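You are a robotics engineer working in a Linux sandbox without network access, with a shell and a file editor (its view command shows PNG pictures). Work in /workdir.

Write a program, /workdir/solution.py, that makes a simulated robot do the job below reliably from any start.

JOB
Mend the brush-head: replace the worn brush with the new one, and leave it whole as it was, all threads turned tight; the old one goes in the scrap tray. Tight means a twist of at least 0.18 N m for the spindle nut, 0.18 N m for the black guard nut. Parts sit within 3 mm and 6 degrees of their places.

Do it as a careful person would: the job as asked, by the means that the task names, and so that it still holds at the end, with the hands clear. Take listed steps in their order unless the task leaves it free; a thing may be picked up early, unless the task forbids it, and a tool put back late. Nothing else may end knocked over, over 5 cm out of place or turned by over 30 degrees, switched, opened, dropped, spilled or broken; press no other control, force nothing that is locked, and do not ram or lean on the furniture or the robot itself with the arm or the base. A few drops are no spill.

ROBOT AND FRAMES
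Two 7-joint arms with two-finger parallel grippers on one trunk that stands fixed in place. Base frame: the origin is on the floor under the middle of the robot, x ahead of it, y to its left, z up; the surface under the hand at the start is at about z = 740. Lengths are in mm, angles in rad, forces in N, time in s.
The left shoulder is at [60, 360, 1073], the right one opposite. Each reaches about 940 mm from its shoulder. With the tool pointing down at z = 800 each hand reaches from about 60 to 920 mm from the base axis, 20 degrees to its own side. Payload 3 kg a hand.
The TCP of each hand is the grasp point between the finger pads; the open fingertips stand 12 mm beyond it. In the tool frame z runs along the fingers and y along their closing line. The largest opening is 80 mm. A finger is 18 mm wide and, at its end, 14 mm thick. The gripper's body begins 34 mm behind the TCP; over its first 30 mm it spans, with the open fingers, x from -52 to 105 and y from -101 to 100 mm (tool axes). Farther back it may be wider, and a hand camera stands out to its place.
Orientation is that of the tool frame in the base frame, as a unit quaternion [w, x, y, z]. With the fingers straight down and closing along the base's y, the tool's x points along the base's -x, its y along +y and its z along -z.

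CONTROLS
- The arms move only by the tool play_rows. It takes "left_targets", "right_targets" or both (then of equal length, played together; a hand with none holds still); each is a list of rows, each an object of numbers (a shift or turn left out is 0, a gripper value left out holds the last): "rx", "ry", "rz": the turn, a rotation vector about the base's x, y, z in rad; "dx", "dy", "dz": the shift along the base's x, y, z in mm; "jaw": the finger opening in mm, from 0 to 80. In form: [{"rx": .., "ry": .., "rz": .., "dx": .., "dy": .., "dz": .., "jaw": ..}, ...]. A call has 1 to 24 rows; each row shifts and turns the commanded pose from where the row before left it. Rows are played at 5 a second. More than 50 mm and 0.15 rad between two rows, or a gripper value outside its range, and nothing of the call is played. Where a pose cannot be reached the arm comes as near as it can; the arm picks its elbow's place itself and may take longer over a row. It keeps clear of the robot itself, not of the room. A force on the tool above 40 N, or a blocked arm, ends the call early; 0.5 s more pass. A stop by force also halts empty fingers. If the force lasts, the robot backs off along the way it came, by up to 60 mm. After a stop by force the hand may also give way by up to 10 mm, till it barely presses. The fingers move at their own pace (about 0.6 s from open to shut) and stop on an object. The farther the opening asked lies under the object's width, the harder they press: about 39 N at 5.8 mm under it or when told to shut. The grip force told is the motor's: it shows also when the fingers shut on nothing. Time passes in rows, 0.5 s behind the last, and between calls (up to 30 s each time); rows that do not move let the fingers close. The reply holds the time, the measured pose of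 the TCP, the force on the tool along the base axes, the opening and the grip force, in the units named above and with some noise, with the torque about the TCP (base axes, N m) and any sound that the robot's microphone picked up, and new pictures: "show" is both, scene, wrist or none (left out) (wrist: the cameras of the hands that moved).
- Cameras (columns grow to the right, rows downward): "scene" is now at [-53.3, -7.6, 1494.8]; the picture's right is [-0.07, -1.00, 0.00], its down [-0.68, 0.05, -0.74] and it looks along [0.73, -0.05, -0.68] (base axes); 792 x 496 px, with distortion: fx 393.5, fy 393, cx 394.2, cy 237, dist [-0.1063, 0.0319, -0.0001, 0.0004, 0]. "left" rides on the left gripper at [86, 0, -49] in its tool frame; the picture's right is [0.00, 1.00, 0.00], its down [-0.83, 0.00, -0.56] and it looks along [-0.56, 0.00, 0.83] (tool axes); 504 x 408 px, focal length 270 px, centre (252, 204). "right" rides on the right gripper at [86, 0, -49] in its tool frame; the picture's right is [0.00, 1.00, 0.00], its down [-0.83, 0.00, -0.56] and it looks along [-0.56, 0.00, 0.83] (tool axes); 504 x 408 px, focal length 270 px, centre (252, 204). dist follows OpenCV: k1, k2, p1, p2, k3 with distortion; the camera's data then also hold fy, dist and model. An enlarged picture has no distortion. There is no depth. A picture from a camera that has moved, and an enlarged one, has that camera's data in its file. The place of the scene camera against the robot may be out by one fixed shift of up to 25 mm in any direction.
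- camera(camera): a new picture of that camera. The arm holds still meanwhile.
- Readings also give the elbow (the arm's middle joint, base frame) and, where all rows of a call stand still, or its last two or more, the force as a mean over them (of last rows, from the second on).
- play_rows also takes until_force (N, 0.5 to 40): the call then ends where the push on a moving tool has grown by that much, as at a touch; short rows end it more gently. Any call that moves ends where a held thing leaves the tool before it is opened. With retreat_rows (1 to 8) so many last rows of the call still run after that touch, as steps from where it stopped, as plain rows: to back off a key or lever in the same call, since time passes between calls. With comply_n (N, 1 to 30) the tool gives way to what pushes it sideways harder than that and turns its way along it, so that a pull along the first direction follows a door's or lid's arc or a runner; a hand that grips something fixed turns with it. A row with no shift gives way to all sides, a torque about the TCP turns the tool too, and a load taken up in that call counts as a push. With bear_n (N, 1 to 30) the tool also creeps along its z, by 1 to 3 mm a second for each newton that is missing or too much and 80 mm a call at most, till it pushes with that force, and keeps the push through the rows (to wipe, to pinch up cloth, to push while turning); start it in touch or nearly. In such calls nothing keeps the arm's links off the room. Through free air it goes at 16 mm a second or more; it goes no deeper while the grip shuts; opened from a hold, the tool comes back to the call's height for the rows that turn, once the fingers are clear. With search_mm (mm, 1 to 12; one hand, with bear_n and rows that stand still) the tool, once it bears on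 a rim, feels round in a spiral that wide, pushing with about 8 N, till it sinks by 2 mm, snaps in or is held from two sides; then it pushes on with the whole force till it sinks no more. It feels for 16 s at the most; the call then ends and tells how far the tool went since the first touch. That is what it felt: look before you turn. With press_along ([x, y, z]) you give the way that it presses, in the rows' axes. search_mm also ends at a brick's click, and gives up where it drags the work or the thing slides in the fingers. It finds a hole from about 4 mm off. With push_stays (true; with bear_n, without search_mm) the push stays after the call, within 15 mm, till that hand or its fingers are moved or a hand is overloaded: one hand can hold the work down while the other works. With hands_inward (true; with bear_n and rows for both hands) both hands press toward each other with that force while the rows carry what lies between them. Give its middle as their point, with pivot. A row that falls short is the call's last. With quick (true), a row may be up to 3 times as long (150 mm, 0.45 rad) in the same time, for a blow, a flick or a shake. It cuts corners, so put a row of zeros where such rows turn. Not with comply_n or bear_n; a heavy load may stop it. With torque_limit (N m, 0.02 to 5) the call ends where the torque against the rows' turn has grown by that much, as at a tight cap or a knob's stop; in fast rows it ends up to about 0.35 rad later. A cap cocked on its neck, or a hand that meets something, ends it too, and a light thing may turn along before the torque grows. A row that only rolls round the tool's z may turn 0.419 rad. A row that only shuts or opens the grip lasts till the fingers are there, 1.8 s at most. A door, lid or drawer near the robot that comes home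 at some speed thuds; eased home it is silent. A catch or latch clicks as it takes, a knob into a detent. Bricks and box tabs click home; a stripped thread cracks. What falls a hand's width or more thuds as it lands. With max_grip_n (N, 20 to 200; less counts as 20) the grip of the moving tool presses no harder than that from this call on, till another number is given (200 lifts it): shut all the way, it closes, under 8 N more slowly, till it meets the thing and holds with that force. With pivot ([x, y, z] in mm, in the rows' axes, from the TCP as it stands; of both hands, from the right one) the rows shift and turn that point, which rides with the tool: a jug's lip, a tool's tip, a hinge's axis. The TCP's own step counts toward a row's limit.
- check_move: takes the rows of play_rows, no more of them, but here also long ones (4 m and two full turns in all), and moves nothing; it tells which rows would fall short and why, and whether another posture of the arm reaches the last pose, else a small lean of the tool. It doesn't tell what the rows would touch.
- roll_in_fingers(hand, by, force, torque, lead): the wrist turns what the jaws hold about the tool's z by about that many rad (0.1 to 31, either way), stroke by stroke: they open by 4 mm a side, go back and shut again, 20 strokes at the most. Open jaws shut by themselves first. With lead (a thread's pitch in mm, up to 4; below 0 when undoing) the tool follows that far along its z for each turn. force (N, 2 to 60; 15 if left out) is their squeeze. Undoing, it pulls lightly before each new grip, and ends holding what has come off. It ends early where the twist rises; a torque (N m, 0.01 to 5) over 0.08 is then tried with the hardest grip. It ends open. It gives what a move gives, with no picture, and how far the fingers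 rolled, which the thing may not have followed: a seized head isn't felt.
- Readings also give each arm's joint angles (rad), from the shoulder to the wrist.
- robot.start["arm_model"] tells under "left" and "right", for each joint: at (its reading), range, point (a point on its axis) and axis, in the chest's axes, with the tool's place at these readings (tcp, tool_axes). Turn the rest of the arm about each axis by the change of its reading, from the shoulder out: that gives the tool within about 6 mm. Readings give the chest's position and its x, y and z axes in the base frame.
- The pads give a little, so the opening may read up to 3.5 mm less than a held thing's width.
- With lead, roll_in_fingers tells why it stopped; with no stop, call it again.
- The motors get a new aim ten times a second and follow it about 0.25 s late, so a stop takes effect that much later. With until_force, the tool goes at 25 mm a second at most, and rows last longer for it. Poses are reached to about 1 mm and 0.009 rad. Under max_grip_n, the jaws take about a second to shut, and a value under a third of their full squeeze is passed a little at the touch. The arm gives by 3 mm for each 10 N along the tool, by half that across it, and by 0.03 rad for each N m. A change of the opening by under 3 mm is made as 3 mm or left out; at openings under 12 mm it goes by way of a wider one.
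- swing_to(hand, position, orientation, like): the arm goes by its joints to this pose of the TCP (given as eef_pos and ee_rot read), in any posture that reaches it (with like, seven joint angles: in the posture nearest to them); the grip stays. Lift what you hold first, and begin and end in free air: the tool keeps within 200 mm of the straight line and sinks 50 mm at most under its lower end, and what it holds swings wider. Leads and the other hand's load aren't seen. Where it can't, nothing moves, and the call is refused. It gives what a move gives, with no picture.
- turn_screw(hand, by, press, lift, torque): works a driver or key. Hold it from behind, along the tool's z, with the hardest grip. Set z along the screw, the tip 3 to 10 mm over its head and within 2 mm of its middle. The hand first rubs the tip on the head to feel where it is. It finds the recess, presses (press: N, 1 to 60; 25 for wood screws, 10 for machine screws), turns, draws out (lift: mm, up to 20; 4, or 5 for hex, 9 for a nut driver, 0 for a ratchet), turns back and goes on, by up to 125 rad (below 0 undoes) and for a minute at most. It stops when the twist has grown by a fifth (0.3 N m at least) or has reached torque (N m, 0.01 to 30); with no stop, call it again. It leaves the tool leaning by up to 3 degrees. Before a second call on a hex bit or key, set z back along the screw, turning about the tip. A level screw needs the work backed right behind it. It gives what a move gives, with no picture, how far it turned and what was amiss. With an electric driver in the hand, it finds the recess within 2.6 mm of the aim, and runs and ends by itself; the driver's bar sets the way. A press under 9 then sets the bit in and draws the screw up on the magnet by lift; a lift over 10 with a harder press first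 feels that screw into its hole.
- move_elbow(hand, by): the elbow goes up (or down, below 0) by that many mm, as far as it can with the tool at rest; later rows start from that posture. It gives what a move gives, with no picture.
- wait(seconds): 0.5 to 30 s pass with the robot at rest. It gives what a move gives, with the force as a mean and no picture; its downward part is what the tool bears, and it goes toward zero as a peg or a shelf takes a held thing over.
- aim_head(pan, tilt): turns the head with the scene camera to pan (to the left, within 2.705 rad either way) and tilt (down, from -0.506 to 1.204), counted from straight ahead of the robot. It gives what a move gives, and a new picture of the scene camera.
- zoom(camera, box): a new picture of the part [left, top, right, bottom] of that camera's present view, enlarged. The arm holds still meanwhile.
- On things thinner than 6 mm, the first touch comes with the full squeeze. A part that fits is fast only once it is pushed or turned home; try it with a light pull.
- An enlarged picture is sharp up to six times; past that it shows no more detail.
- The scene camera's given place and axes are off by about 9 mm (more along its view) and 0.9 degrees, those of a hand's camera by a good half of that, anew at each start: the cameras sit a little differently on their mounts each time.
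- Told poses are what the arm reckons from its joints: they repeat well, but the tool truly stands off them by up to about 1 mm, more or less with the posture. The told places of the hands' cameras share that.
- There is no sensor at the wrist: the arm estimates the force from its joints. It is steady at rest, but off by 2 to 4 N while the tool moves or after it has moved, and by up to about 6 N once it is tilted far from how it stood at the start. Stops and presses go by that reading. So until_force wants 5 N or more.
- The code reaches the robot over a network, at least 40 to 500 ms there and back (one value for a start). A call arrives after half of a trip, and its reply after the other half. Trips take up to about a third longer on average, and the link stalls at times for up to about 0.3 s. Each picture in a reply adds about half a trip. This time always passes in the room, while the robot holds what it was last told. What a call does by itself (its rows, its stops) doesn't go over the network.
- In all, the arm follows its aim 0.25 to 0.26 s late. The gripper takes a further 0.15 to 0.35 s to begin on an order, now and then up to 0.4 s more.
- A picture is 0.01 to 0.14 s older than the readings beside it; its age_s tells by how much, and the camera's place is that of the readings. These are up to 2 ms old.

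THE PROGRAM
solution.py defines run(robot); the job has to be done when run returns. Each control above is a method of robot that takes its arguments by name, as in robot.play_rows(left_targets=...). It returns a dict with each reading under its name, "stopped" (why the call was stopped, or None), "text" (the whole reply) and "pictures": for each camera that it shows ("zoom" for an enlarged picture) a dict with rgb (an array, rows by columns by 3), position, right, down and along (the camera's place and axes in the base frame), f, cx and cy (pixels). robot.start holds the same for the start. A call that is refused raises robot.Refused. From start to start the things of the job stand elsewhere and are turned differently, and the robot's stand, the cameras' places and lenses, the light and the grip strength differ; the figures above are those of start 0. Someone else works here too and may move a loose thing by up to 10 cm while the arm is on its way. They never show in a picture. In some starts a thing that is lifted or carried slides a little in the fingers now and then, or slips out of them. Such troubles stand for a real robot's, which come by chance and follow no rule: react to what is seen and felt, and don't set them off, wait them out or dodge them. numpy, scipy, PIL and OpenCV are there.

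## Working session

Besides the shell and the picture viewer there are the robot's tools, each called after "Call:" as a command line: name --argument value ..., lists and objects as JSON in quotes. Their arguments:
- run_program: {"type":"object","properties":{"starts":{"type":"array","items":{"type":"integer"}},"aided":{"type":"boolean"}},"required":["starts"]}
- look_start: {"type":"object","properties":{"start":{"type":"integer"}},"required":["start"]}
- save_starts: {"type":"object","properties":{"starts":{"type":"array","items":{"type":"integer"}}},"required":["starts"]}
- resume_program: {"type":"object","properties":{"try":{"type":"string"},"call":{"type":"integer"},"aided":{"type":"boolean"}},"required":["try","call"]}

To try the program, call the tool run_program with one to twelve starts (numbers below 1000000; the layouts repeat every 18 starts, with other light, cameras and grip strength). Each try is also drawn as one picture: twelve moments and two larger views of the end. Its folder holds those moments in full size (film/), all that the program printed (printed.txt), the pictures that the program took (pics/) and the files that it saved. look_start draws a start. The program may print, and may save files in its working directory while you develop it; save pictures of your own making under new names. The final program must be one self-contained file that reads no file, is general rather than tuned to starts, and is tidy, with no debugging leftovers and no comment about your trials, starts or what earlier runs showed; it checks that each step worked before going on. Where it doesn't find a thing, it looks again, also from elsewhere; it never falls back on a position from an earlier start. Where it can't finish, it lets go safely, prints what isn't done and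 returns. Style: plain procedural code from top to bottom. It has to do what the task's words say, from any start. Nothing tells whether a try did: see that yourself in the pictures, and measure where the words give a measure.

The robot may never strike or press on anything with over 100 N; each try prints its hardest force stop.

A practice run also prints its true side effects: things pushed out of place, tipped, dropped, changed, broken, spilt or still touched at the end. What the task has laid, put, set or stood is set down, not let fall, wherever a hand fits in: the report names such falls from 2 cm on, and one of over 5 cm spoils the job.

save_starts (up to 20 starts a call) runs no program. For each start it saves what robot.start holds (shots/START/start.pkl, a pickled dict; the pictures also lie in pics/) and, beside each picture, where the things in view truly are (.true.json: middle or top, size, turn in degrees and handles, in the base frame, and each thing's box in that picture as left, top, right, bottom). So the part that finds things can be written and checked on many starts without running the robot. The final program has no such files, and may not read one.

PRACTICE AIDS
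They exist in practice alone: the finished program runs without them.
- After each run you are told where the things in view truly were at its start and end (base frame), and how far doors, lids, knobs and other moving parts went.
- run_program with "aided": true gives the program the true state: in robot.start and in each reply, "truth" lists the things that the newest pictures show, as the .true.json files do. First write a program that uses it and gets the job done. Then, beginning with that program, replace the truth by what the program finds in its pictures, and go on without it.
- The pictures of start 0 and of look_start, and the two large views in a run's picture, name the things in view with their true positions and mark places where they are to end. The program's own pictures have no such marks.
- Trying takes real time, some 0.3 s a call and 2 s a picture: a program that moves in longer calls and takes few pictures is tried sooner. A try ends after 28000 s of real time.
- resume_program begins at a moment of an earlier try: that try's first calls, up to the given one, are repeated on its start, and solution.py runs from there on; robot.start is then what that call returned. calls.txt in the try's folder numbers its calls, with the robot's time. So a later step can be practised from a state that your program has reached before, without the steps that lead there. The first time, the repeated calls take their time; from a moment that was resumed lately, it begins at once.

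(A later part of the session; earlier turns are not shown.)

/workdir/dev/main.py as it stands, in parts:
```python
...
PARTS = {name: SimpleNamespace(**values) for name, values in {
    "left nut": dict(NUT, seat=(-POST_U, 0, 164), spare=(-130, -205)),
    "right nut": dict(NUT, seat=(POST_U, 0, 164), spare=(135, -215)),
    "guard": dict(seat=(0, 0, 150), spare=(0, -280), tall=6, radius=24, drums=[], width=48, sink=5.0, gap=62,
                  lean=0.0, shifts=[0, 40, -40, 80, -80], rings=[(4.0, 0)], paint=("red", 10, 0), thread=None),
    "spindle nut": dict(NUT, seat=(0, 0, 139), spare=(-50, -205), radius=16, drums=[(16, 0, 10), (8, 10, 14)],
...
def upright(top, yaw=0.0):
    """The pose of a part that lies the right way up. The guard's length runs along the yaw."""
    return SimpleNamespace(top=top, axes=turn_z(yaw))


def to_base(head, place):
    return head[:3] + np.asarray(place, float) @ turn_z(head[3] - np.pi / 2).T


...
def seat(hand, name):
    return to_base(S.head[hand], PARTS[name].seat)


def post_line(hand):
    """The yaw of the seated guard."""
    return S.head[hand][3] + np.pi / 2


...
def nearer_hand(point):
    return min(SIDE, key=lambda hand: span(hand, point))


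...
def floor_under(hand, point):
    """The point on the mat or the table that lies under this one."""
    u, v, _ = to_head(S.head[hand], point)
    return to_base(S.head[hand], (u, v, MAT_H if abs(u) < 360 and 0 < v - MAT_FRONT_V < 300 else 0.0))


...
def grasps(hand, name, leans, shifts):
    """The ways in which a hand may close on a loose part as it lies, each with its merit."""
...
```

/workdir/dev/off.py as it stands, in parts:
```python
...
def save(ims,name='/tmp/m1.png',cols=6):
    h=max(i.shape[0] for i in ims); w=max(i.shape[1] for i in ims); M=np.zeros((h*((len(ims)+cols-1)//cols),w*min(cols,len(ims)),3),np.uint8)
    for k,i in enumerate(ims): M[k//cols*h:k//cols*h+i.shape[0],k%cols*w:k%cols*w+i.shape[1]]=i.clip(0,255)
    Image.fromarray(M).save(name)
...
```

Call:
run_program --starts '[415,416]' --aided true

```text
start 415: the program ran to its end; ended at 2930 s after 1433 calls; force stops 2, the hardest at 40 N; side effects: none; picture: runs/033_start415/film.png
truly, at the start (base frame, mm): new brush middle [756.0, 250.0, 766.0], turned -7.0 degrees; green brush middle [762.0, 11.0, 840.0], turned -76.0 degrees; steel flange middle [762.0, 11.0, 859.0], turned -76.0 degrees; brush guard middle [762.0, 11.0, 891.0], turned -76.0 degrees; spindle nut middle [762.0, 11.0, 872.0], turned -76.0 degrees; black guard nut middle [743.0, 87.0, 897.0], turned -76.0 degrees; black guard nut middle [780.0, -65.0, 897.0], turned -76.0 degrees; worn brush middle [762.0, 11.0, 800.0], turned -76.0 degrees; scrap tray top [901.0, -243.0, 756.0], turned -76.0 degrees
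truly, at the end (base frame, mm): new brush middle [763.0, 11.0, 800.0], turned -5.0 degrees; green brush middle [763.0, 11.0, 840.0], turned -76.0 degrees; steel flange middle [763.0, 11.0, 859.0], turned -166.0 degrees; brush guard middle [490.0, -52.0, 747.0], turned -77.0 degrees; spindle nut middle [762.0, 11.0, 872.0], turned 15.0 degrees; black guard nut middle [532.0, 89.0, 747.0], turned 36.0 degrees; black guard nut middle [586.0, -171.0, 747.0], turned 81.0 degrees; worn brush middle [898.0, -237.0, 770.0], turned -110.0 degrees; scrap tray top [901.0, -243.0, 756.0], turned -76.0 degrees
The spindle nut is tight: 0.50 N m after 6.21 turns.
Setback: the guard has shifted in the fingers.
Setback: the guard has shifted in the fingers.
Setback: the guard has shifted in the fingers.
Setback: the guard has shifted in the fingers.
Setback: the guard has shifted in the fingers.
Setback: the guard has shifted in the fingers.
Setback: the guard slipped out of the fingers.
Setback: the guard has shifted in the fingers.
Setback: the guard slipped out of the fingers.
Setback: the guard has shifted in the fingers.
Setback: the guard has shifted in the fingers.
Setback: the guard has shifted in the fingers.
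Gave up because the guard has shifted in the fingers. Not done: fit the guard; fit the right nut; fit the left nut.

start 416: the program ran to its end; ended at 1677 s after 863 calls; force stops 0; side effects: none; picture: runs/033_start416/film.png
truly, at the start (base frame, mm): new brush middle [630.0, 284.0, 766.0], turned 67.0 degrees; green brush middle [626.0, 10.0, 840.0], turned -89.0 degrees; steel flange middle [626.0, 10.0, 859.0], turned -89.0 degrees; brush guard middle [626.0, 10.0, 891.0], turned -89.0 degrees; spindle nut middle [626.0, 10.0, 872.0], turned -89.0 degrees; black guard nut middle [624.0, 88.0, 897.0], turned -89.0 degrees; black guard nut middle [628.0, -68.0, 897.0], turned -89.0 degrees; worn brush middle [626.0, 10.0, 800.0], turned -89.0 degrees; scrap tray top [708.0, -268.0, 756.0], turned -89.0 degrees; brush-head leaflet middle [885.0, 262.0, 873.0], turned -89.0 degrees; polisher gearbox middle [626.0, 10.0, 826.0], turned -89.0 degrees; polisher kit board middle [631.0, 10.0, 751.0], turned -89.0 degrees; scrap tray middle [708.0, -268.0, 764.0], turned -89.0 degrees
truly, at the end (base frame, mm): new brush middle [628.0, 10.0, 800.0], turned 46.0 degrees; green brush middle [628.0, 10.0, 840.0], turned -89.0 degrees; steel flange middle [627.0, 9.0, 859.0], turned -178.0 degrees; brush guard middle [628.0, 9.0, 891.0], turned -89.0 degrees; spindle nut middle [627.0, 10.0, 872.0], turned 53.0 degrees; black guard nut middle [625.0, 88.0, 897.0], turned 58.0 degrees; black guard nut middle [629.0, -68.0, 897.0], turned -120.0 degrees; worn brush middle [702.0, -264.0, 770.0], turned -110.0 degrees; scrap tray top [709.0, -268.0, 756.0], turned -89.0 degrees
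The spindle nut is tight: 0.42 N m after 6.02 turns.
Setback: the guard has shifted in the fingers.
Setback: the guard has shifted in the fingers.
The right nut is tight: 0.35 N m after 6.08 turns.
The left nut is tight: 0.37 N m after 6.03 turns.
The brush-head is mended.
```

```bash
cd /workdir; for s in 415 416; do echo "== $s"; grep -E ' CAL | tint ' runs/033_start$s/log.txt | sed -E 's/ T\[.*//; s/^# \[[^]]*\] //; s/ +/ /g' | cut -c1-150; grep -E ' spot | in hand ' runs/033_start$s/log.txt | sed -E 's/^# \[[^]]*\] //; s/(\[[^]]*\]).*/\1/; s/ +/ /g; s/ 0\. \]/]/' | sed -n '3p;7p;11,13p;23,32p' | tr '\n' ';'; echo; done
```

```text
== 415
tint left [1.01 1. 1.02] 572
tint left [1. 1. 1.03] 515
CAL left [5, 3, 4, 3, 3, 3] [762.13 10.39 741.45 0.24] 13.75 [ 0.33 4.57 10.85 -14.28 3.02 -2.68] 0.47 1.0
tint right [0.95 1. 1.05] 566
CAL right [5, 4, 4, 4, 4, 3] [762.12 10.84 738.51 0.24] 13.8 [-7.98 -1.8 -3.1 -3.94 -1.37 10.28] 0.33 0.8
spot guard 0.27 [ 52.56 -35.07];spot spacer 0.74 [-0.58 -0.13];in hand new brush 0.66 [0.71 0.06];in hand new brush 0.67 [0.92 0.06];spot spacer 0.75 [0.18 0.23];in hand spindle nut 0.65 [-1.13 0.];in hand spindle nut 0.61 [-1.01 0.18];spot guard 0.29 [ 0.71 -3.32];in hand guard 0.16 [ 4.22 -5.22];in hand guard 0.18 [4.29 4.89];spot guard 0.22 [ 52.79 -35.35];spot guard 0.25 [34.42 -6.45];spot guard 0.26 [54.8 -2.27];spot guard 0.24 [-0.51 -2.69];in hand guard 0.17 [4.32 6.94];
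== 416
tint left [1.02 1. 0.97] 572
tint left [1.01 1. 0.98] 556
CAL left [5, 3, 4, 3, 3, 4] [625.55 10.15 739.83 0.02] 1.4 [-0.62 2.31 11.81 -2.13 3.57 2.6 ] 0.33 0.7
tint right [1.02 1. 0.96] 564
CAL right [5, 4, 4, 4, 3, 3] [626.97 10.01 740.83 0.02] 1.28 [-0.66 1.62 -0.92 -4.45 -0.46 -0.03] 0.53 0.9
spot guard 0.28 [ 0.53 -0.32];spot spacer 0.75 [0.37 0.97];in hand new brush 0.72 [0.29 0.44];spot spacer 0.77 [-0.55 0.05];in hand spacer 0.68 [1.2 0.44];in hand spindle nut 0.64 [0.14 0.45];spot guard 0.27 [ 54.49 -15.92];spot guard 0.29 [ 56.18 -14.97];spot guard 0.29 [ 56.9 -15.71];spot guard 0.23 [ 53.74 -15.74];spot guard 0.26 [ 54.22 -15.02];spot guard 0.27 [-0.37 0.35];in hand guard 0.28 [ 1.07 -0.41];in hand guard 0.43 [1.96 0.43];spot guard 0.44 [ 0.28 -0.25];
```

```bash
cd /workdir; a=$(grep -m1 'in hand guard' runs/033_start415/log.txt | sed -E 's/.*\|([0-9]+)\].*/\1/'); b=$(grep 'in hand guard' runs/033_start415/log.txt | sed -n 2p | sed -E 's/^# \[[0-9]+\|([0-9]+)\].*/\1/'); c=$(grep 'spot guard' runs/033_start415/log.txt | sed -n 3p | sed -E 's/^# \[[0-9]+\|([0-9]+)\].*/\1/'); d=$(grep 'spot guard' runs/033_start416/log.txt | sed -n 4p | sed -E 's/^# \[[0-9]+\|([0-9]+)\].*/\1/'); echo $a $b $c $d; awk '$2>1000 && $2<1080 && $4=="camera" {printf "%s ", $1}' runs/032_start415/calls.txt; ls runs/033_start415/pics | wc -l; ls runs/033_start415/pics | grep -E "^0*($a|$b|$c)_" ; ls runs/032_start415/pics | tail -2
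```

```text
467 469 476 491
482 485 507 521 870
986_zoom.json
986_zoom.png
```

```bash
cd /workdir; cat > dev/pic.py <<'E'
import glob,re
def pic(run,call):
    cs=[int(l.split()[0]) for l in open(f'/workdir/runs/{run}/calls.txt') if l.split()[3] in('camera','zoom')]
    fs=sorted((f for f in glob.glob(f'/workdir/runs/{run}/pics/*.png') if not f.split('/')[-1].startswith('000_')),key=lambda f:int(f.split('/')[-1].split('_')[0]))
    assert len(cs)==len(fs),(len(cs),len(fs))
    return fs[cs.index(call)]
E
cd dev; python - <<'E'
from pic import *; from PIL import Image
fs=[pic('033_start415',467),pic('033_start415',476),pic('033_start416',491),pic('032_start415',482),pic('032_start415',507),pic('032_start415',521)]
m=Image.new('RGB',(1134,612))
for i,f in enumerate(fs): m.paste(Image.open(f).resize((378,306),Image.LANCZOS),(i%3*378,i//3*306))
m.save('/tmp/m1.png')
E
```

```text
(no output)
```

View /tmp/m1.png

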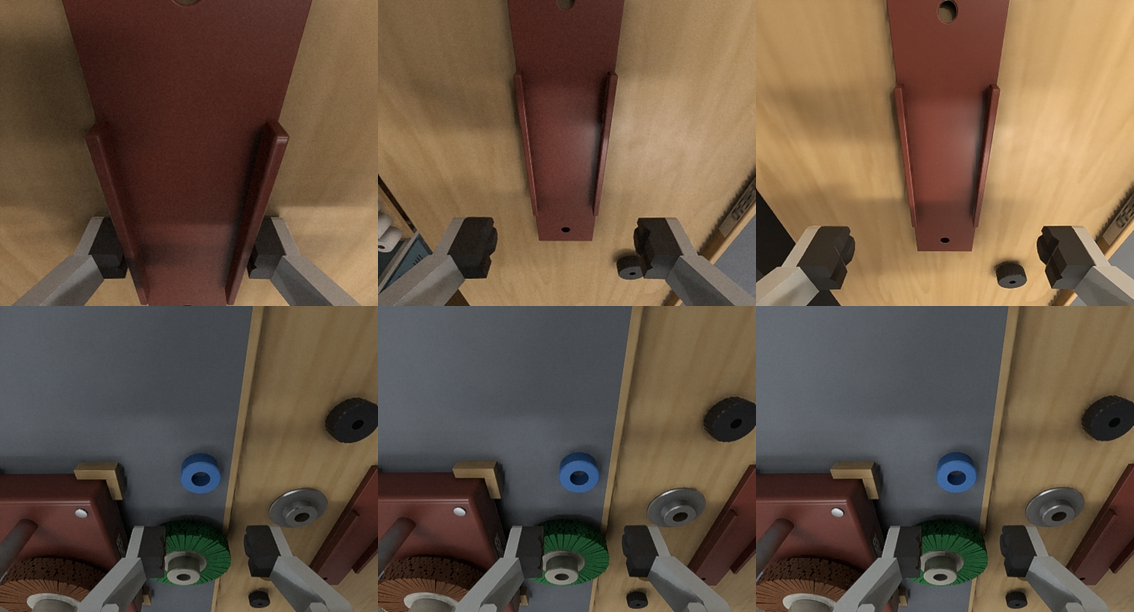

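```bash
cd /workdir; cat > dev/opt.py <<'E'
import numpy as np, main as m, sys
S=m.S; S.failed=[]
L=[(659,-37,-93),(762,11,-76.2),(626,10,-89),(721,73,-77),(691,-112,-100),(663,-16,-98),(686,-15,-97),(625,72,-90),(631,-67,-94),(668,-17,-96),(684,65,-83),(783,45,-78),(704,89,-78),(720,75,-83),(652,-47,-93),(710,29,-97),(706,-27,-96),(651,-61,-97)]
order=["spacer","green brush","flange","spindle nut","guard","right nut","left nut"]
def count(name,spare=None,worst=False):
    out=[]
    for x,y,a in L:
        head=np.array([x,y,740.,np.radians(a+90)]); S.head={h:head for h in m.SIDE}; S.tray=m.to_base(head,(279,75,37))
        k=order.index(name) if name in order else 0; S.seated={n:0 for n in ["new brush"]*(name in order)+order[:k]}
        S.loose={n:m.upright(m.floor_under('left',m.to_base(head,(*(spare if spare and n==name else m.PARTS[n].spare),0)))+m.UP*m.PARTS[n].tall,m.post_line('left')) for n in order[k:]+[name]}
        hand={'new brush':'left','worn brush':'right'}.get(name) or m.nearer_hand(m.seat('right',name))
        g=[g for g in m.grasps(hand,name,[m.PARTS[name].lean],[0]) if g.room>2]
        out.append(hand[0]+str(len(g)))
    return ' '.join(out)
if __name__=='__main__':
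    for n in order[:5]+['new brush','worn brush']: print(n,count(n))
    for sp in ((100,-125),(110,-128),(140,-125),(170,-122)): print(sp,count('spacer',sp))
E
cd dev; python opt.py
```

```text
spacer r1 l5 l12 l8 r1 r2 r2 l12 r1 r2 l10 l6 l9 l10 r1 l12 r2 r1
green brush r10 l9 l10 l11 r10 r11 r11 l9 r9 r10 l10 l10 l10 l10 r10 l9 r10 r10
flange r27 l27 l27 l27 r27 r27 r27 l27 r27 r27 l27 l27 l27 l27 r27 l27 r27 r27
spindle nut r27 l27 l27 l27 r27 r27 r27 l27 r27 r27 l27 l27 l27 l27 r27 l27 r27 r27
guard r1 l1 l1 l1 r1 r1 r1 l1 r1 r1 l1 l1 l1 l1 r1 l1 r1 r1
new brush l15 l15 l15 l15 l15 l16 l16 l14 l14 l15 l15 l16 l14 l15 l15 l15 l15 l15
worn brush r15 r11 r15 r12 r15 r15 r15 r15 r14 r14 r15 r10 r14 r15 r15 r16 r15 r14
(100, -125) r2 l6 l13 l9 r2 r3 r3 l12 r2 r3 l12 l7 l11 l11 r2 l12 r3 r2
(110, -128) r2 l6 l13 l9 r2 r3 r3 l12 r1 r3 l11 l7 l10 l11 r2 l12 r3 r2
(140, -125) r5 l6 l12 l9 r5 r5 r5 l15 r5 r5 l10 l7 l10 l9 r5 l10 r6 r6
(170, -122) r8 l4 l11 l8 r8 r8 r9 l13 r7 r9 l10 l5 l9 l8 r8 l9 r9 r8
```

```bash
cd /workdir; python - <<'E'
import re,glob,numpy as np
R=[]
for f in glob.glob('runs/02[2-9]_*/log.txt')+glob.glob('runs/03*/log.txt'):
    z={};h=None;d={'l':[],'r':[]}
    for l in open(f):
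        m=re.search(r' CAL (\w)\w+ \[.*?\] \[(.*?)\]',l)
        if m: z[m[1]]=float(m[2].split()[2])-740
        m=re.match(r'\[.*?\] (\w) ',l)
        if m: h=m[1]
        m=re.search(r'set down .*? \[(.*?)\]',l)
        if m: d[h].append(float(m[1].split()[2]))
    if len(z)==2:
        for h in 'lr':
            if d[h]: R.append((z[h],z['l' if h=='r' else 'r'],np.median(d[h])))
R=np.array(R); felt=R[:,0]+R[:,2]
print(len(R),'cal z',R[:,0].mean().round(2),R[:,0].std().round(2),'felt',felt.mean().round(2),felt.std().round(2),'maxdiff',abs(R[:,0]-R[:,1]).max())
for n,e in (('own',R[:,0]),('mean',R[:,:2].mean(1)),('mean3',R[:,:2].sum(1)/3)): r=felt-e; print(n,r.mean().round(2),r.std().round(2),r.min().round(1),r.max().round(1))
E
```

```text
131 cal z 0.32 0.69 felt 1.38 1.66 maxdiff 5.210000000000036
own 1.07 1.6 -2.2 9.2
mean 1.06 1.63 -3.8 8.8
mean3 1.17 1.63 -4.0 8.8
```

```bash
cd /workdir; wc -l dev/main.py; cat dev/build.sh; cat dev/ed.py; sed -n 1,330p dev/main.py
```

```text
1645 dev/main.py
#!/bin/bash
# build.sh [steps|final]
cd /workdir
if [ "$1" = final ]; then grep -v '#D$' dev/main.py | cat -s > /tmp/s.py; python - <<'P'
import re
s=open('/workdir/dev/main.py').read()
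s='\n'.join(l for l in s.split('\n') if not l.endswith('#D'))
s=re.sub(r'\n{4,}','\n\n\n',s)
open('/workdir/solution.py','w').write(s)
P
else cp dev/main.py solution.py; echo "STEPS = ${1:-99}; DROP = ${2:-(0,0,0,0)}" >> solution.py; fi
python -c "import ast;ast.parse(open('/workdir/solution.py').read())"
class Ed:
    def __enter__(s): s.s=open('/workdir/dev/main.py').read(); return s
    def __call__(s,a,b):
        assert s.s.count(a)==1,(s.s.count(a),a); s.s=s.s.replace(a,b)
    def __exit__(s,t,*a):
        if t is None: open('/workdir/dev/main.py','w').write(s.s)
def between(rep,a,b,new):
    assert rep.s.count(a)==1,(rep.s.count(a),a); i=rep.s.index(a); j=rep.s.index(b,i+len(a)); rep.s=rep.s[:i]+new+rep.s[j:]
"""Replaces the worn brush of the brush-head and puts the head together again.

Places are given in the head's own frame: u runs along the two posts to the robot's right, v points
away from the robot and h is the height over the table, all in mm. A part's place is the middle of its top.
"""
from copy import copy
from itertools import product
from types import SimpleNamespace

import cv2
import numpy as np
from scipy.optimize import least_squares
from scipy.spatial.transform import Rotation

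UP = np.array([0.0, 0.0, 1.0])
SIDE = {"right": 1, "left": -1}
OTHER = {"right": "left", "left": "right"}
ROW_KEYS = ("dx", "dy", "dz", "rx", "ry", "rz")
TABLE_Z = 740.0
MAT_H, BASE_H, TRAY_FLOOR_H, TRAY_RIM_H = 12.0, 42.8, 16.0, 37.0
MAT_FRONT_V = -145.0
TRAVEL_H = 210.0                # with the TCP this high, an upright part in the fingers clears the head
POST_U, POST_H, SPINDLE_H = 78.0, 159.0, 136.0
SCREWS = [(u, v, BASE_H) for u in (-90.0, 90.0) for v in (-40.0, 40.0)]
SCREW_RINGS = [(3.8, 0)]
SLANT = np.radians(45)          # lean that keeps the palm off the spindle when gripping a low part
OUTREACH = np.radians(-12)      # lean that gains some reach
BACKWARD = np.radians(-22)      # farthest lean the other way at which the camera clears the bench
FLAT_POSTURE = (0.3, 0.6, 0.2, 2.4, -2.3, 1.3, -0.2)    # joint angles with the tool level and the elbow up
FULL_STRETCH = 708.0            # farthest comfortable distance from shoulder to wrist
TIGHT_NM = 0.35
ATTEMPTS = 12

# Ranges of log(red / green) and log(blue / green).
COLOURS = {
    "grey": (-0.12, 0.18, -0.2, 0.12), "brass": (0.0, 0.45, -1.5, -0.45), "green": (-2.0, -0.3, -2.0, -0.2),
    "blue": (-2.0, -0.12, 0.14, 2.0), "brown": (0.3, 0.65, -0.7, -0.28), "beige": (0.02, 0.18, -0.3, -0.09),
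    "red": (0.15, 1.0, -0.32, 0.02), "yellow": (0.05, 0.4, -2.0, -0.6), "mat": (-0.05, 0.02, -0.025, 0.05),
}

# seat: place on the head; spare: where it waits meanwhile; drums: its body as (radius, from depth, to depth);
# width, sink, gap, lean: what the fingers shut to, how deep they reach, their opening and the tool's lean;
# shifts: how far off its middle it may be gripped when it lies awkwardly; rings: its plainest circular edges
# as (radius, depth); paint: (colour, radius, depth); thread: its pitch and how far over its seat it is free.
NUT = dict(tall=14, radius=14, drums=[(14, 0, 10), (7.5, 10, 14)], width=28, sink=12.0, gap=34, lean=0.0,
           shifts=[0], rings=[(3.4, 0), (13.5, 0), (14, 10)], paint=("grey", 8.5, 0), thread=(1.0, 6.0))
BRUSH = dict(tall=28, radius=44, drums=[(15, 0, 12), (45, 12, 28)], width=30, sink=10.3, gap=44, lean=SLANT,
             shifts=[31, -31], rings=[(6.6, 0), (14.5, 0), (22, 12), (44.5, 12)], thread=None)
PARTS = {name: SimpleNamespace(**values) for name, values in {
    "left nut": dict(NUT, seat=(-POST_U, 0, 164), spare=(-130, -205)),
    "right nut": dict(NUT, seat=(POST_U, 0, 164), spare=(135, -215)),
    "guard": dict(seat=(0, 0, 150), spare=(0, -280), tall=6, radius=24, drums=[], width=48, sink=5.0, gap=62,
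                  lean=0.0, shifts=[0, 40, -40, 80, -80], rings=[(4.0, 0)], paint=("red", 10, 0), thread=None),
    "spindle nut": dict(NUT, seat=(0, 0, 139), spare=(-50, -205), radius=16, drums=[(16, 0, 10), (8, 10, 14)],
                        width=32, sink=12.5, gap=40, rings=[(4.4, 0), (15.5, 0), (16, 10)], paint=("brass", 10, 0),
                        thread=(1.25, 7.0)),
    "flange": dict(seat=(0, 0, 125), spare=(45, -210), tall=11, radius=26, drums=[(14, 0, 8), (26, 8, 11)],
                   width=28, sink=7.0, gap=40, lean=0.0, shifts=[0, 14], rings=[(6.6, 0), (13.5, 0), (25.8, 8)],
                   paint=("grey", 20, 8), thread=None),
    "green brush": dict(BRUSH, seat=(0, 0, 114), spare=(0, -104), paint=("green", 33, 12)),
    "spacer": dict(seat=(0, 0, 86), spare=(100, -118), tall=12, radius=14, drums=[(14, 0, 12)], width=28, sink=10.3,
                   gap=44, lean=SLANT, shifts=[0], rings=[(6.6, 0), (13.7, 0)], paint=("blue", 10, 0), thread=None),
    "worn brush": dict(BRUSH, seat=(0, 0, 74), spare=(200, -95), rings=BRUSH["rings"][:3], paint=("beige", 29, 12)),
    "new brush": dict(BRUSH, seat=(0, 0, 74), spare=(-200, -95), paint=("brown", 33, 12)),
}.items()}

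# aim: commanded pose of each hand; mount, tint: corrections of its camera; head: (x, y, table z, turn) as that
# hand sees it; seated: parts on the head and how far over their seats; loose: last seen poses of the others;
# held: the part in the fingers and its pose in the tool's frame; failed: grasps that did not work;
# idle_twists: each hand's torque readings while it was empty.
S = SimpleNamespace()
np.set_printoptions(suppress=True, precision=2, linewidth=200)  #D
def dbg(*a): S.log.append(f"# [{S.reply['time_s']:.0f}|{S.calls[0]}] " + " ".join(map(str, a)))  #D
def true(name): return " ".join(f"T{np.array(t['centre'])}y{t['yaw']:.0f}t{t['tilt']}" for t in S.truth if {'left nut': 'black', 'right nut': 'black', 'guard': 'brush guard'}.get(name, name) in t['name'] and 'centre' in t)  #D


class Setback(Exception):
    """A step went wrong; another attempt may put it right."""


class NotFound(Setback):
    """A search of the whole bench did not turn a thing up."""


# ---------------------------------------------------------------- geometry

def wrap(angle, period=2 * np.pi):
    return (angle + period / 2) % period - period / 2


def turn_z(angle):
    return Rotation.from_euler("z", angle).as_matrix()


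def tool_axes(yaw, lean, bank=0.0):
    """Fingers down, leaned about their closing line, that line tipped by the bank, all turned about the vertical."""
    return Rotation.from_euler("ZXY", [yaw, bank, lean]).as_matrix() @ np.diag([-1.0, 1.0, -1.0])


def yaw_of(axes):
    return np.arctan2(-axes[0, 1], axes[1, 1])


def upright(top, yaw=0.0):
    """The pose of a part that lies the right way up. The guard's length runs along the yaw."""
    return SimpleNamespace(top=top, axes=turn_z(yaw))


def to_base(head, place):
    return head[:3] + np.asarray(place, float) @ turn_z(head[3] - np.pi / 2).T


def to_head(head, point):
    return (np.asarray(point, float) - head[:3]) @ turn_z(head[3] - np.pi / 2)


def seat(hand, name):
    return to_base(S.head[hand], PARTS[name].seat)


def post_line(hand):
    """The yaw of the seated guard."""
    return S.head[hand][3] + np.pi / 2


def shoulder(hand):
    return np.array([60.0, -360.0 * SIDE[hand], 1073.0])


def bearing(hand, point):
    x, y, _ = point - shoulder(hand)
    return np.arctan2(y, x)


def span(hand, point):
    return np.linalg.norm((point - shoulder(hand))[:2])


def nearer_hand(point):
    return min(SIDE, key=lambda hand: span(hand, point))


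def within(hand, point, limit):
    """The point, drawn level toward the shoulder until it is no farther off than the limit."""
    return point - (point - shoulder(hand)) * [1, 1, 0] * max(0.0, 1 - limit / span(hand, point))


def in_reach(hand, point, yaw, lean):
    along = tool_axes(yaw, lean)[:, 2]
    arm = point - 207 * along - shoulder(hand)
    return np.hypot(arm @ along, np.linalg.norm(np.cross(arm, along)) - 88) <= FULL_STRETCH


def floor_under(hand, point):
    """The point on the mat or the table that lies under this one."""
    u, v, _ = to_head(S.head[hand], point)
    return to_base(S.head[hand], (u, v, MAT_H if abs(u) < 360 and 0 < v - MAT_FRONT_V < 300 else 0.0))


def lies_flat(name):
    """Tells whether a loose part lies the right way up on the mat or the table."""
    pose = S.loose[name]
    floor = floor_under(nearer_hand(pose.top), pose.top)
    return pose.axes[2, 2] > 0.999 and abs(pose.top[2] - PARTS[name].tall - floor[2]) < 3


def skew(hand, name, axes):
    """By how much a part with these axes is turned against the line of the posts; round parts never are."""
    return abs(wrap(yaw_of(axes) - post_line(hand), np.pi)) if name == "guard" else 0.0


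def other_parts(hand, name):
    """The poses of all parts but this one."""
    poses = {other: upright(seat(hand, other), post_line(hand)) for other in S.seated}
    return {other: pose for other, pose in {**poses, **S.loose}.items() if other != name}


# ---------------------------------------------------------------- moving

def reading(hand, key):
    return np.array(S.reply[f"{hand}_{key}"], float)


def tcp(hand):
    return reading(hand, "eef_pos")


def measured_axes(hand):
    return Rotation.from_quat(np.roll(reading(hand, "ee_rot"), -1)).as_matrix()


def adopt_pose(hand):
    """Takes the measured pose as the commanded one, with the yaw inside the wrist's range."""
    axes = measured_axes(hand)
    middle = bearing(hand, tcp(hand)) + SIDE[hand] * np.pi / 4
    S.aim[hand] = SimpleNamespace(point=tcp(hand), axes=axes, yaw=middle + wrap(yaw_of(axes) - middle),
                                  lean=np.arctan2(axes[2, 0], -axes[2, 2]),
                                  bank=np.arcsin(axes[2, 1]) if abs(axes[2, 1]) > 0.04 else 0.0)


def rows_to(hand, point=None, yaw=None, lean=None, bank=0.0, step=45.0, roll=0.135):
    """Rows from the commanded pose to a new one, which becomes the commanded pose."""
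    aim = S.aim[hand]
    point = aim.point if point is None else np.array(point, float)
    start = np.array([aim.yaw, aim.lean, aim.bank])
    end = np.r_[aim.yaw if yaw is None else yaw, start[1:] if lean is None else (lean, bank)]
    only_rolls = np.abs([start[1:], end[1:]]).max() < 0.02 and np.linalg.norm(point - aim.point) < 2.5
    turn = np.linalg.norm(end - start) / (roll if only_rolls else min(roll, 0.11 if start[2] or end[2] else 0.135))
    count = int(np.ceil(max(1, turn, np.linalg.norm(point - aim.point) / step)))
    rows = []
    for share in np.arange(1, count + 1) / count:
        axes = tool_axes(*(start + (end - start) * share))
        values = np.r_[(point - aim.point) / count, Rotation.from_matrix(axes @ aim.axes.T).as_rotvec()]
        rows.append(dict(zip(ROW_KEYS, values.round(6).tolist())))
        aim.axes = axes
    aim.point, (aim.yaw, aim.lean, aim.bank) = point, end
    return rows


def rows_across(hand, point, yaw):
    """Rows for an upright tool that turn what they can on the way and roll the rest at the end."""
    aim = S.aim[hand]
    most = 0.135 * np.ceil(np.linalg.norm(point - aim.point) / 45)
    rows = rows_to(hand, point, aim.yaw + np.clip(yaw - aim.yaw, -most, most), 0.0)
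    return rows + (rows_to(hand, yaw=yaw, roll=0.4) if abs(yaw - aim.yaw) > 1e-6 else [])


def play(hand, rows, **options):
    """Plays the rows and tells whether the hand got to their end."""
    for start in range(0, len(rows), 24):
        try:
            S.reply = S.robot.play_rows(**{hand + "_targets": rows[start:start + 24]}, **options)
        except S.robot.Refused as refusal:
            adopt_pose(hand)
            raise Setback(f"a move was refused ({refusal})")
        if S.reply["stopped"]:
            break
    aim = S.aim[hand]
    twist = Rotation.from_matrix(measured_axes(hand) @ aim.axes.T).magnitude()
    arrived = not S.reply["stopped"] and twist < 0.07 and np.linalg.norm(tcp(hand) - aim.point) < 8
    S.log.append(f"[{S.reply['time_s']:.1f}|{S.calls[0]}] {hand[0]} n={len(rows)} {options or ''} at {to_head(S.head[hand], tcp(hand)) if hand in S.head else tcp(hand)} e={tcp(hand) - aim.point} yaw={np.degrees(aim.yaw):.0f} lean={np.degrees(aim.lean):.0f} eR={np.round(1000 * Rotation.from_matrix(measured_axes(hand) @ aim.axes.T).as_rotvec())} F={reading(hand, 'ft_force')} Tz={reading(hand, 'wrist_torque')[2]} w={reading(hand, 'width')} g={reading(hand, 'finger_force')} q={reading(hand, 'joint angles')} {(S.reply['stopped'] or '')[:110]} {[l for l in S.reply['text'].splitlines() if not l.startswith(('left', 'right', 'chest', 'head pan', 'time_s', 'stop', 'truth'))] or ''}")  #D
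    if not arrived:
        adopt_pose(hand)
    elif reading(hand, "finger_force") < 5 and abs(aim.lean) < 0.3:
        S.idle_twists[hand].append(reading(hand, "wrist_torque")[2])
    if S.held and S.held.hand == hand and ("left the tool" in (S.reply["stopped"] or "")
                                           or reading(hand, "width") < S.held.width - 9):
        abandon(f"the {S.held.name} slipped out of the fingers", 80)
    return arrived


def move(hand, rows):
    """Plays rows through free air and makes up what they miss their end by."""
    goal = S.aim[hand]
    arrived = play(hand, rows)
    if not S.reply["stopped"] and (not arrived or np.linalg.norm(tcp(hand) - goal.point) > 1.8):
        dbg("RESYNC", tcp(hand) - goal.point)  #D
        adopt_pose(hand)
        arrived = play(hand, rows_to(hand, goal.point, goal.yaw, goal.lean))
    if not arrived:
        raise Setback(f"the {hand} hand was held up: {S.reply['stopped'] or 'out of reach'}")


def feel_to(hand, point, force=6, step=2.5):
    """Moves slowly and stops at a touch. Tells whether it touched."""
    return not play(hand, rows_to(hand, point, step=step), until_force=force)


def grip(hand, name, width=None):
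    """Shuts the fingers and makes sure that they have met the part."""
    width = width or PARTS[name].width
    play(hand, [{"jaw": 0}], max_grip_n=40)
    shut = reading(hand, "width")
    if not 0.8 * width < shut < 1.09 * width:
        let_go(hand, max(shut + 8, PARTS[name].gap))
        raise Setback(f"the fingers shut to {shut} mm, which is not the {name}")


def hold(hand, name, pose):
    """Notes that the part, which has this pose now, rides with the tool from here on."""
    aim = S.aim[hand]
    S.seated.pop(name, None)
    S.loose.pop(name, None)
    S.held = SimpleNamespace(name=name, hand=hand, width=reading(hand, "width"),
                             top=(pose.top - aim.point) @ aim.axes, axes=aim.axes.T @ pose.axes)


def let_go(hand, gap):
    S.held = None
    play(hand, [{"jaw": min(80.0, float(gap))}])


def abandon(reason, gap):
    """Opens the fingers and breaks the step off; the part that they held has to be looked for anew."""
    hand = S.held.hand
    S.loose[S.held.name] = upright(tcp(hand), yaw_of(S.aim[hand].axes @ S.held.axes))
    let_go(hand, gap)
    raise Setback(reason)


def travel_level(hand):
    """The height at which the hand crosses the bench; a part held off its middle needs more."""
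    table = S.head[hand][2] if hand in S.head else TABLE_Z
    return table + TRAVEL_H + (2 * max(0.0, np.linalg.norm(S.held.top) - 6) if S.held else 0.0)


def rows_up(hand):
    """Rows straight up to the travelling height."""
    rise = travel_level(hand) - S.aim[hand].point[2]
    return rows_to(hand, S.aim[hand].point + UP * rise, step=25 if S.held else 40) + [{"dz": 0}] if rise > 2 else []


def rows_over(hand, point, yaw, lean, bank):
    """Rows up and across to the pose above a point.

    A change of lean is made well inside the arm's reach, a large one well off the line of the forearm too.
    """
    rows = rows_up(hand)
    aim = S.aim[hand]
    over = np.r_[point[:2], max(point[2], travel_level(hand))]
    if abs(lean - aim.lean) > 0.02 or aim.bank:
        if abs(aim.lean) > 0.02 or aim.bank:
            rows += rows_to(hand, within(hand, aim.point, 740), lean=0.0)
        if lean > SLANT + 0.1:
            rows += rows_across(hand, within(hand, over, 740), yaw - 0.7 * SIDE[hand]) + rows_to(hand, lean=lean)
        else:
            rows += rows_across(hand, within(hand, over, 740), yaw)
    if max(abs(lean), abs(aim.lean), abs(bank)) < 0.02:
        return rows + rows_across(hand, over, yaw)
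    return rows + rows_to(hand, over, yaw, lean, bank)
```

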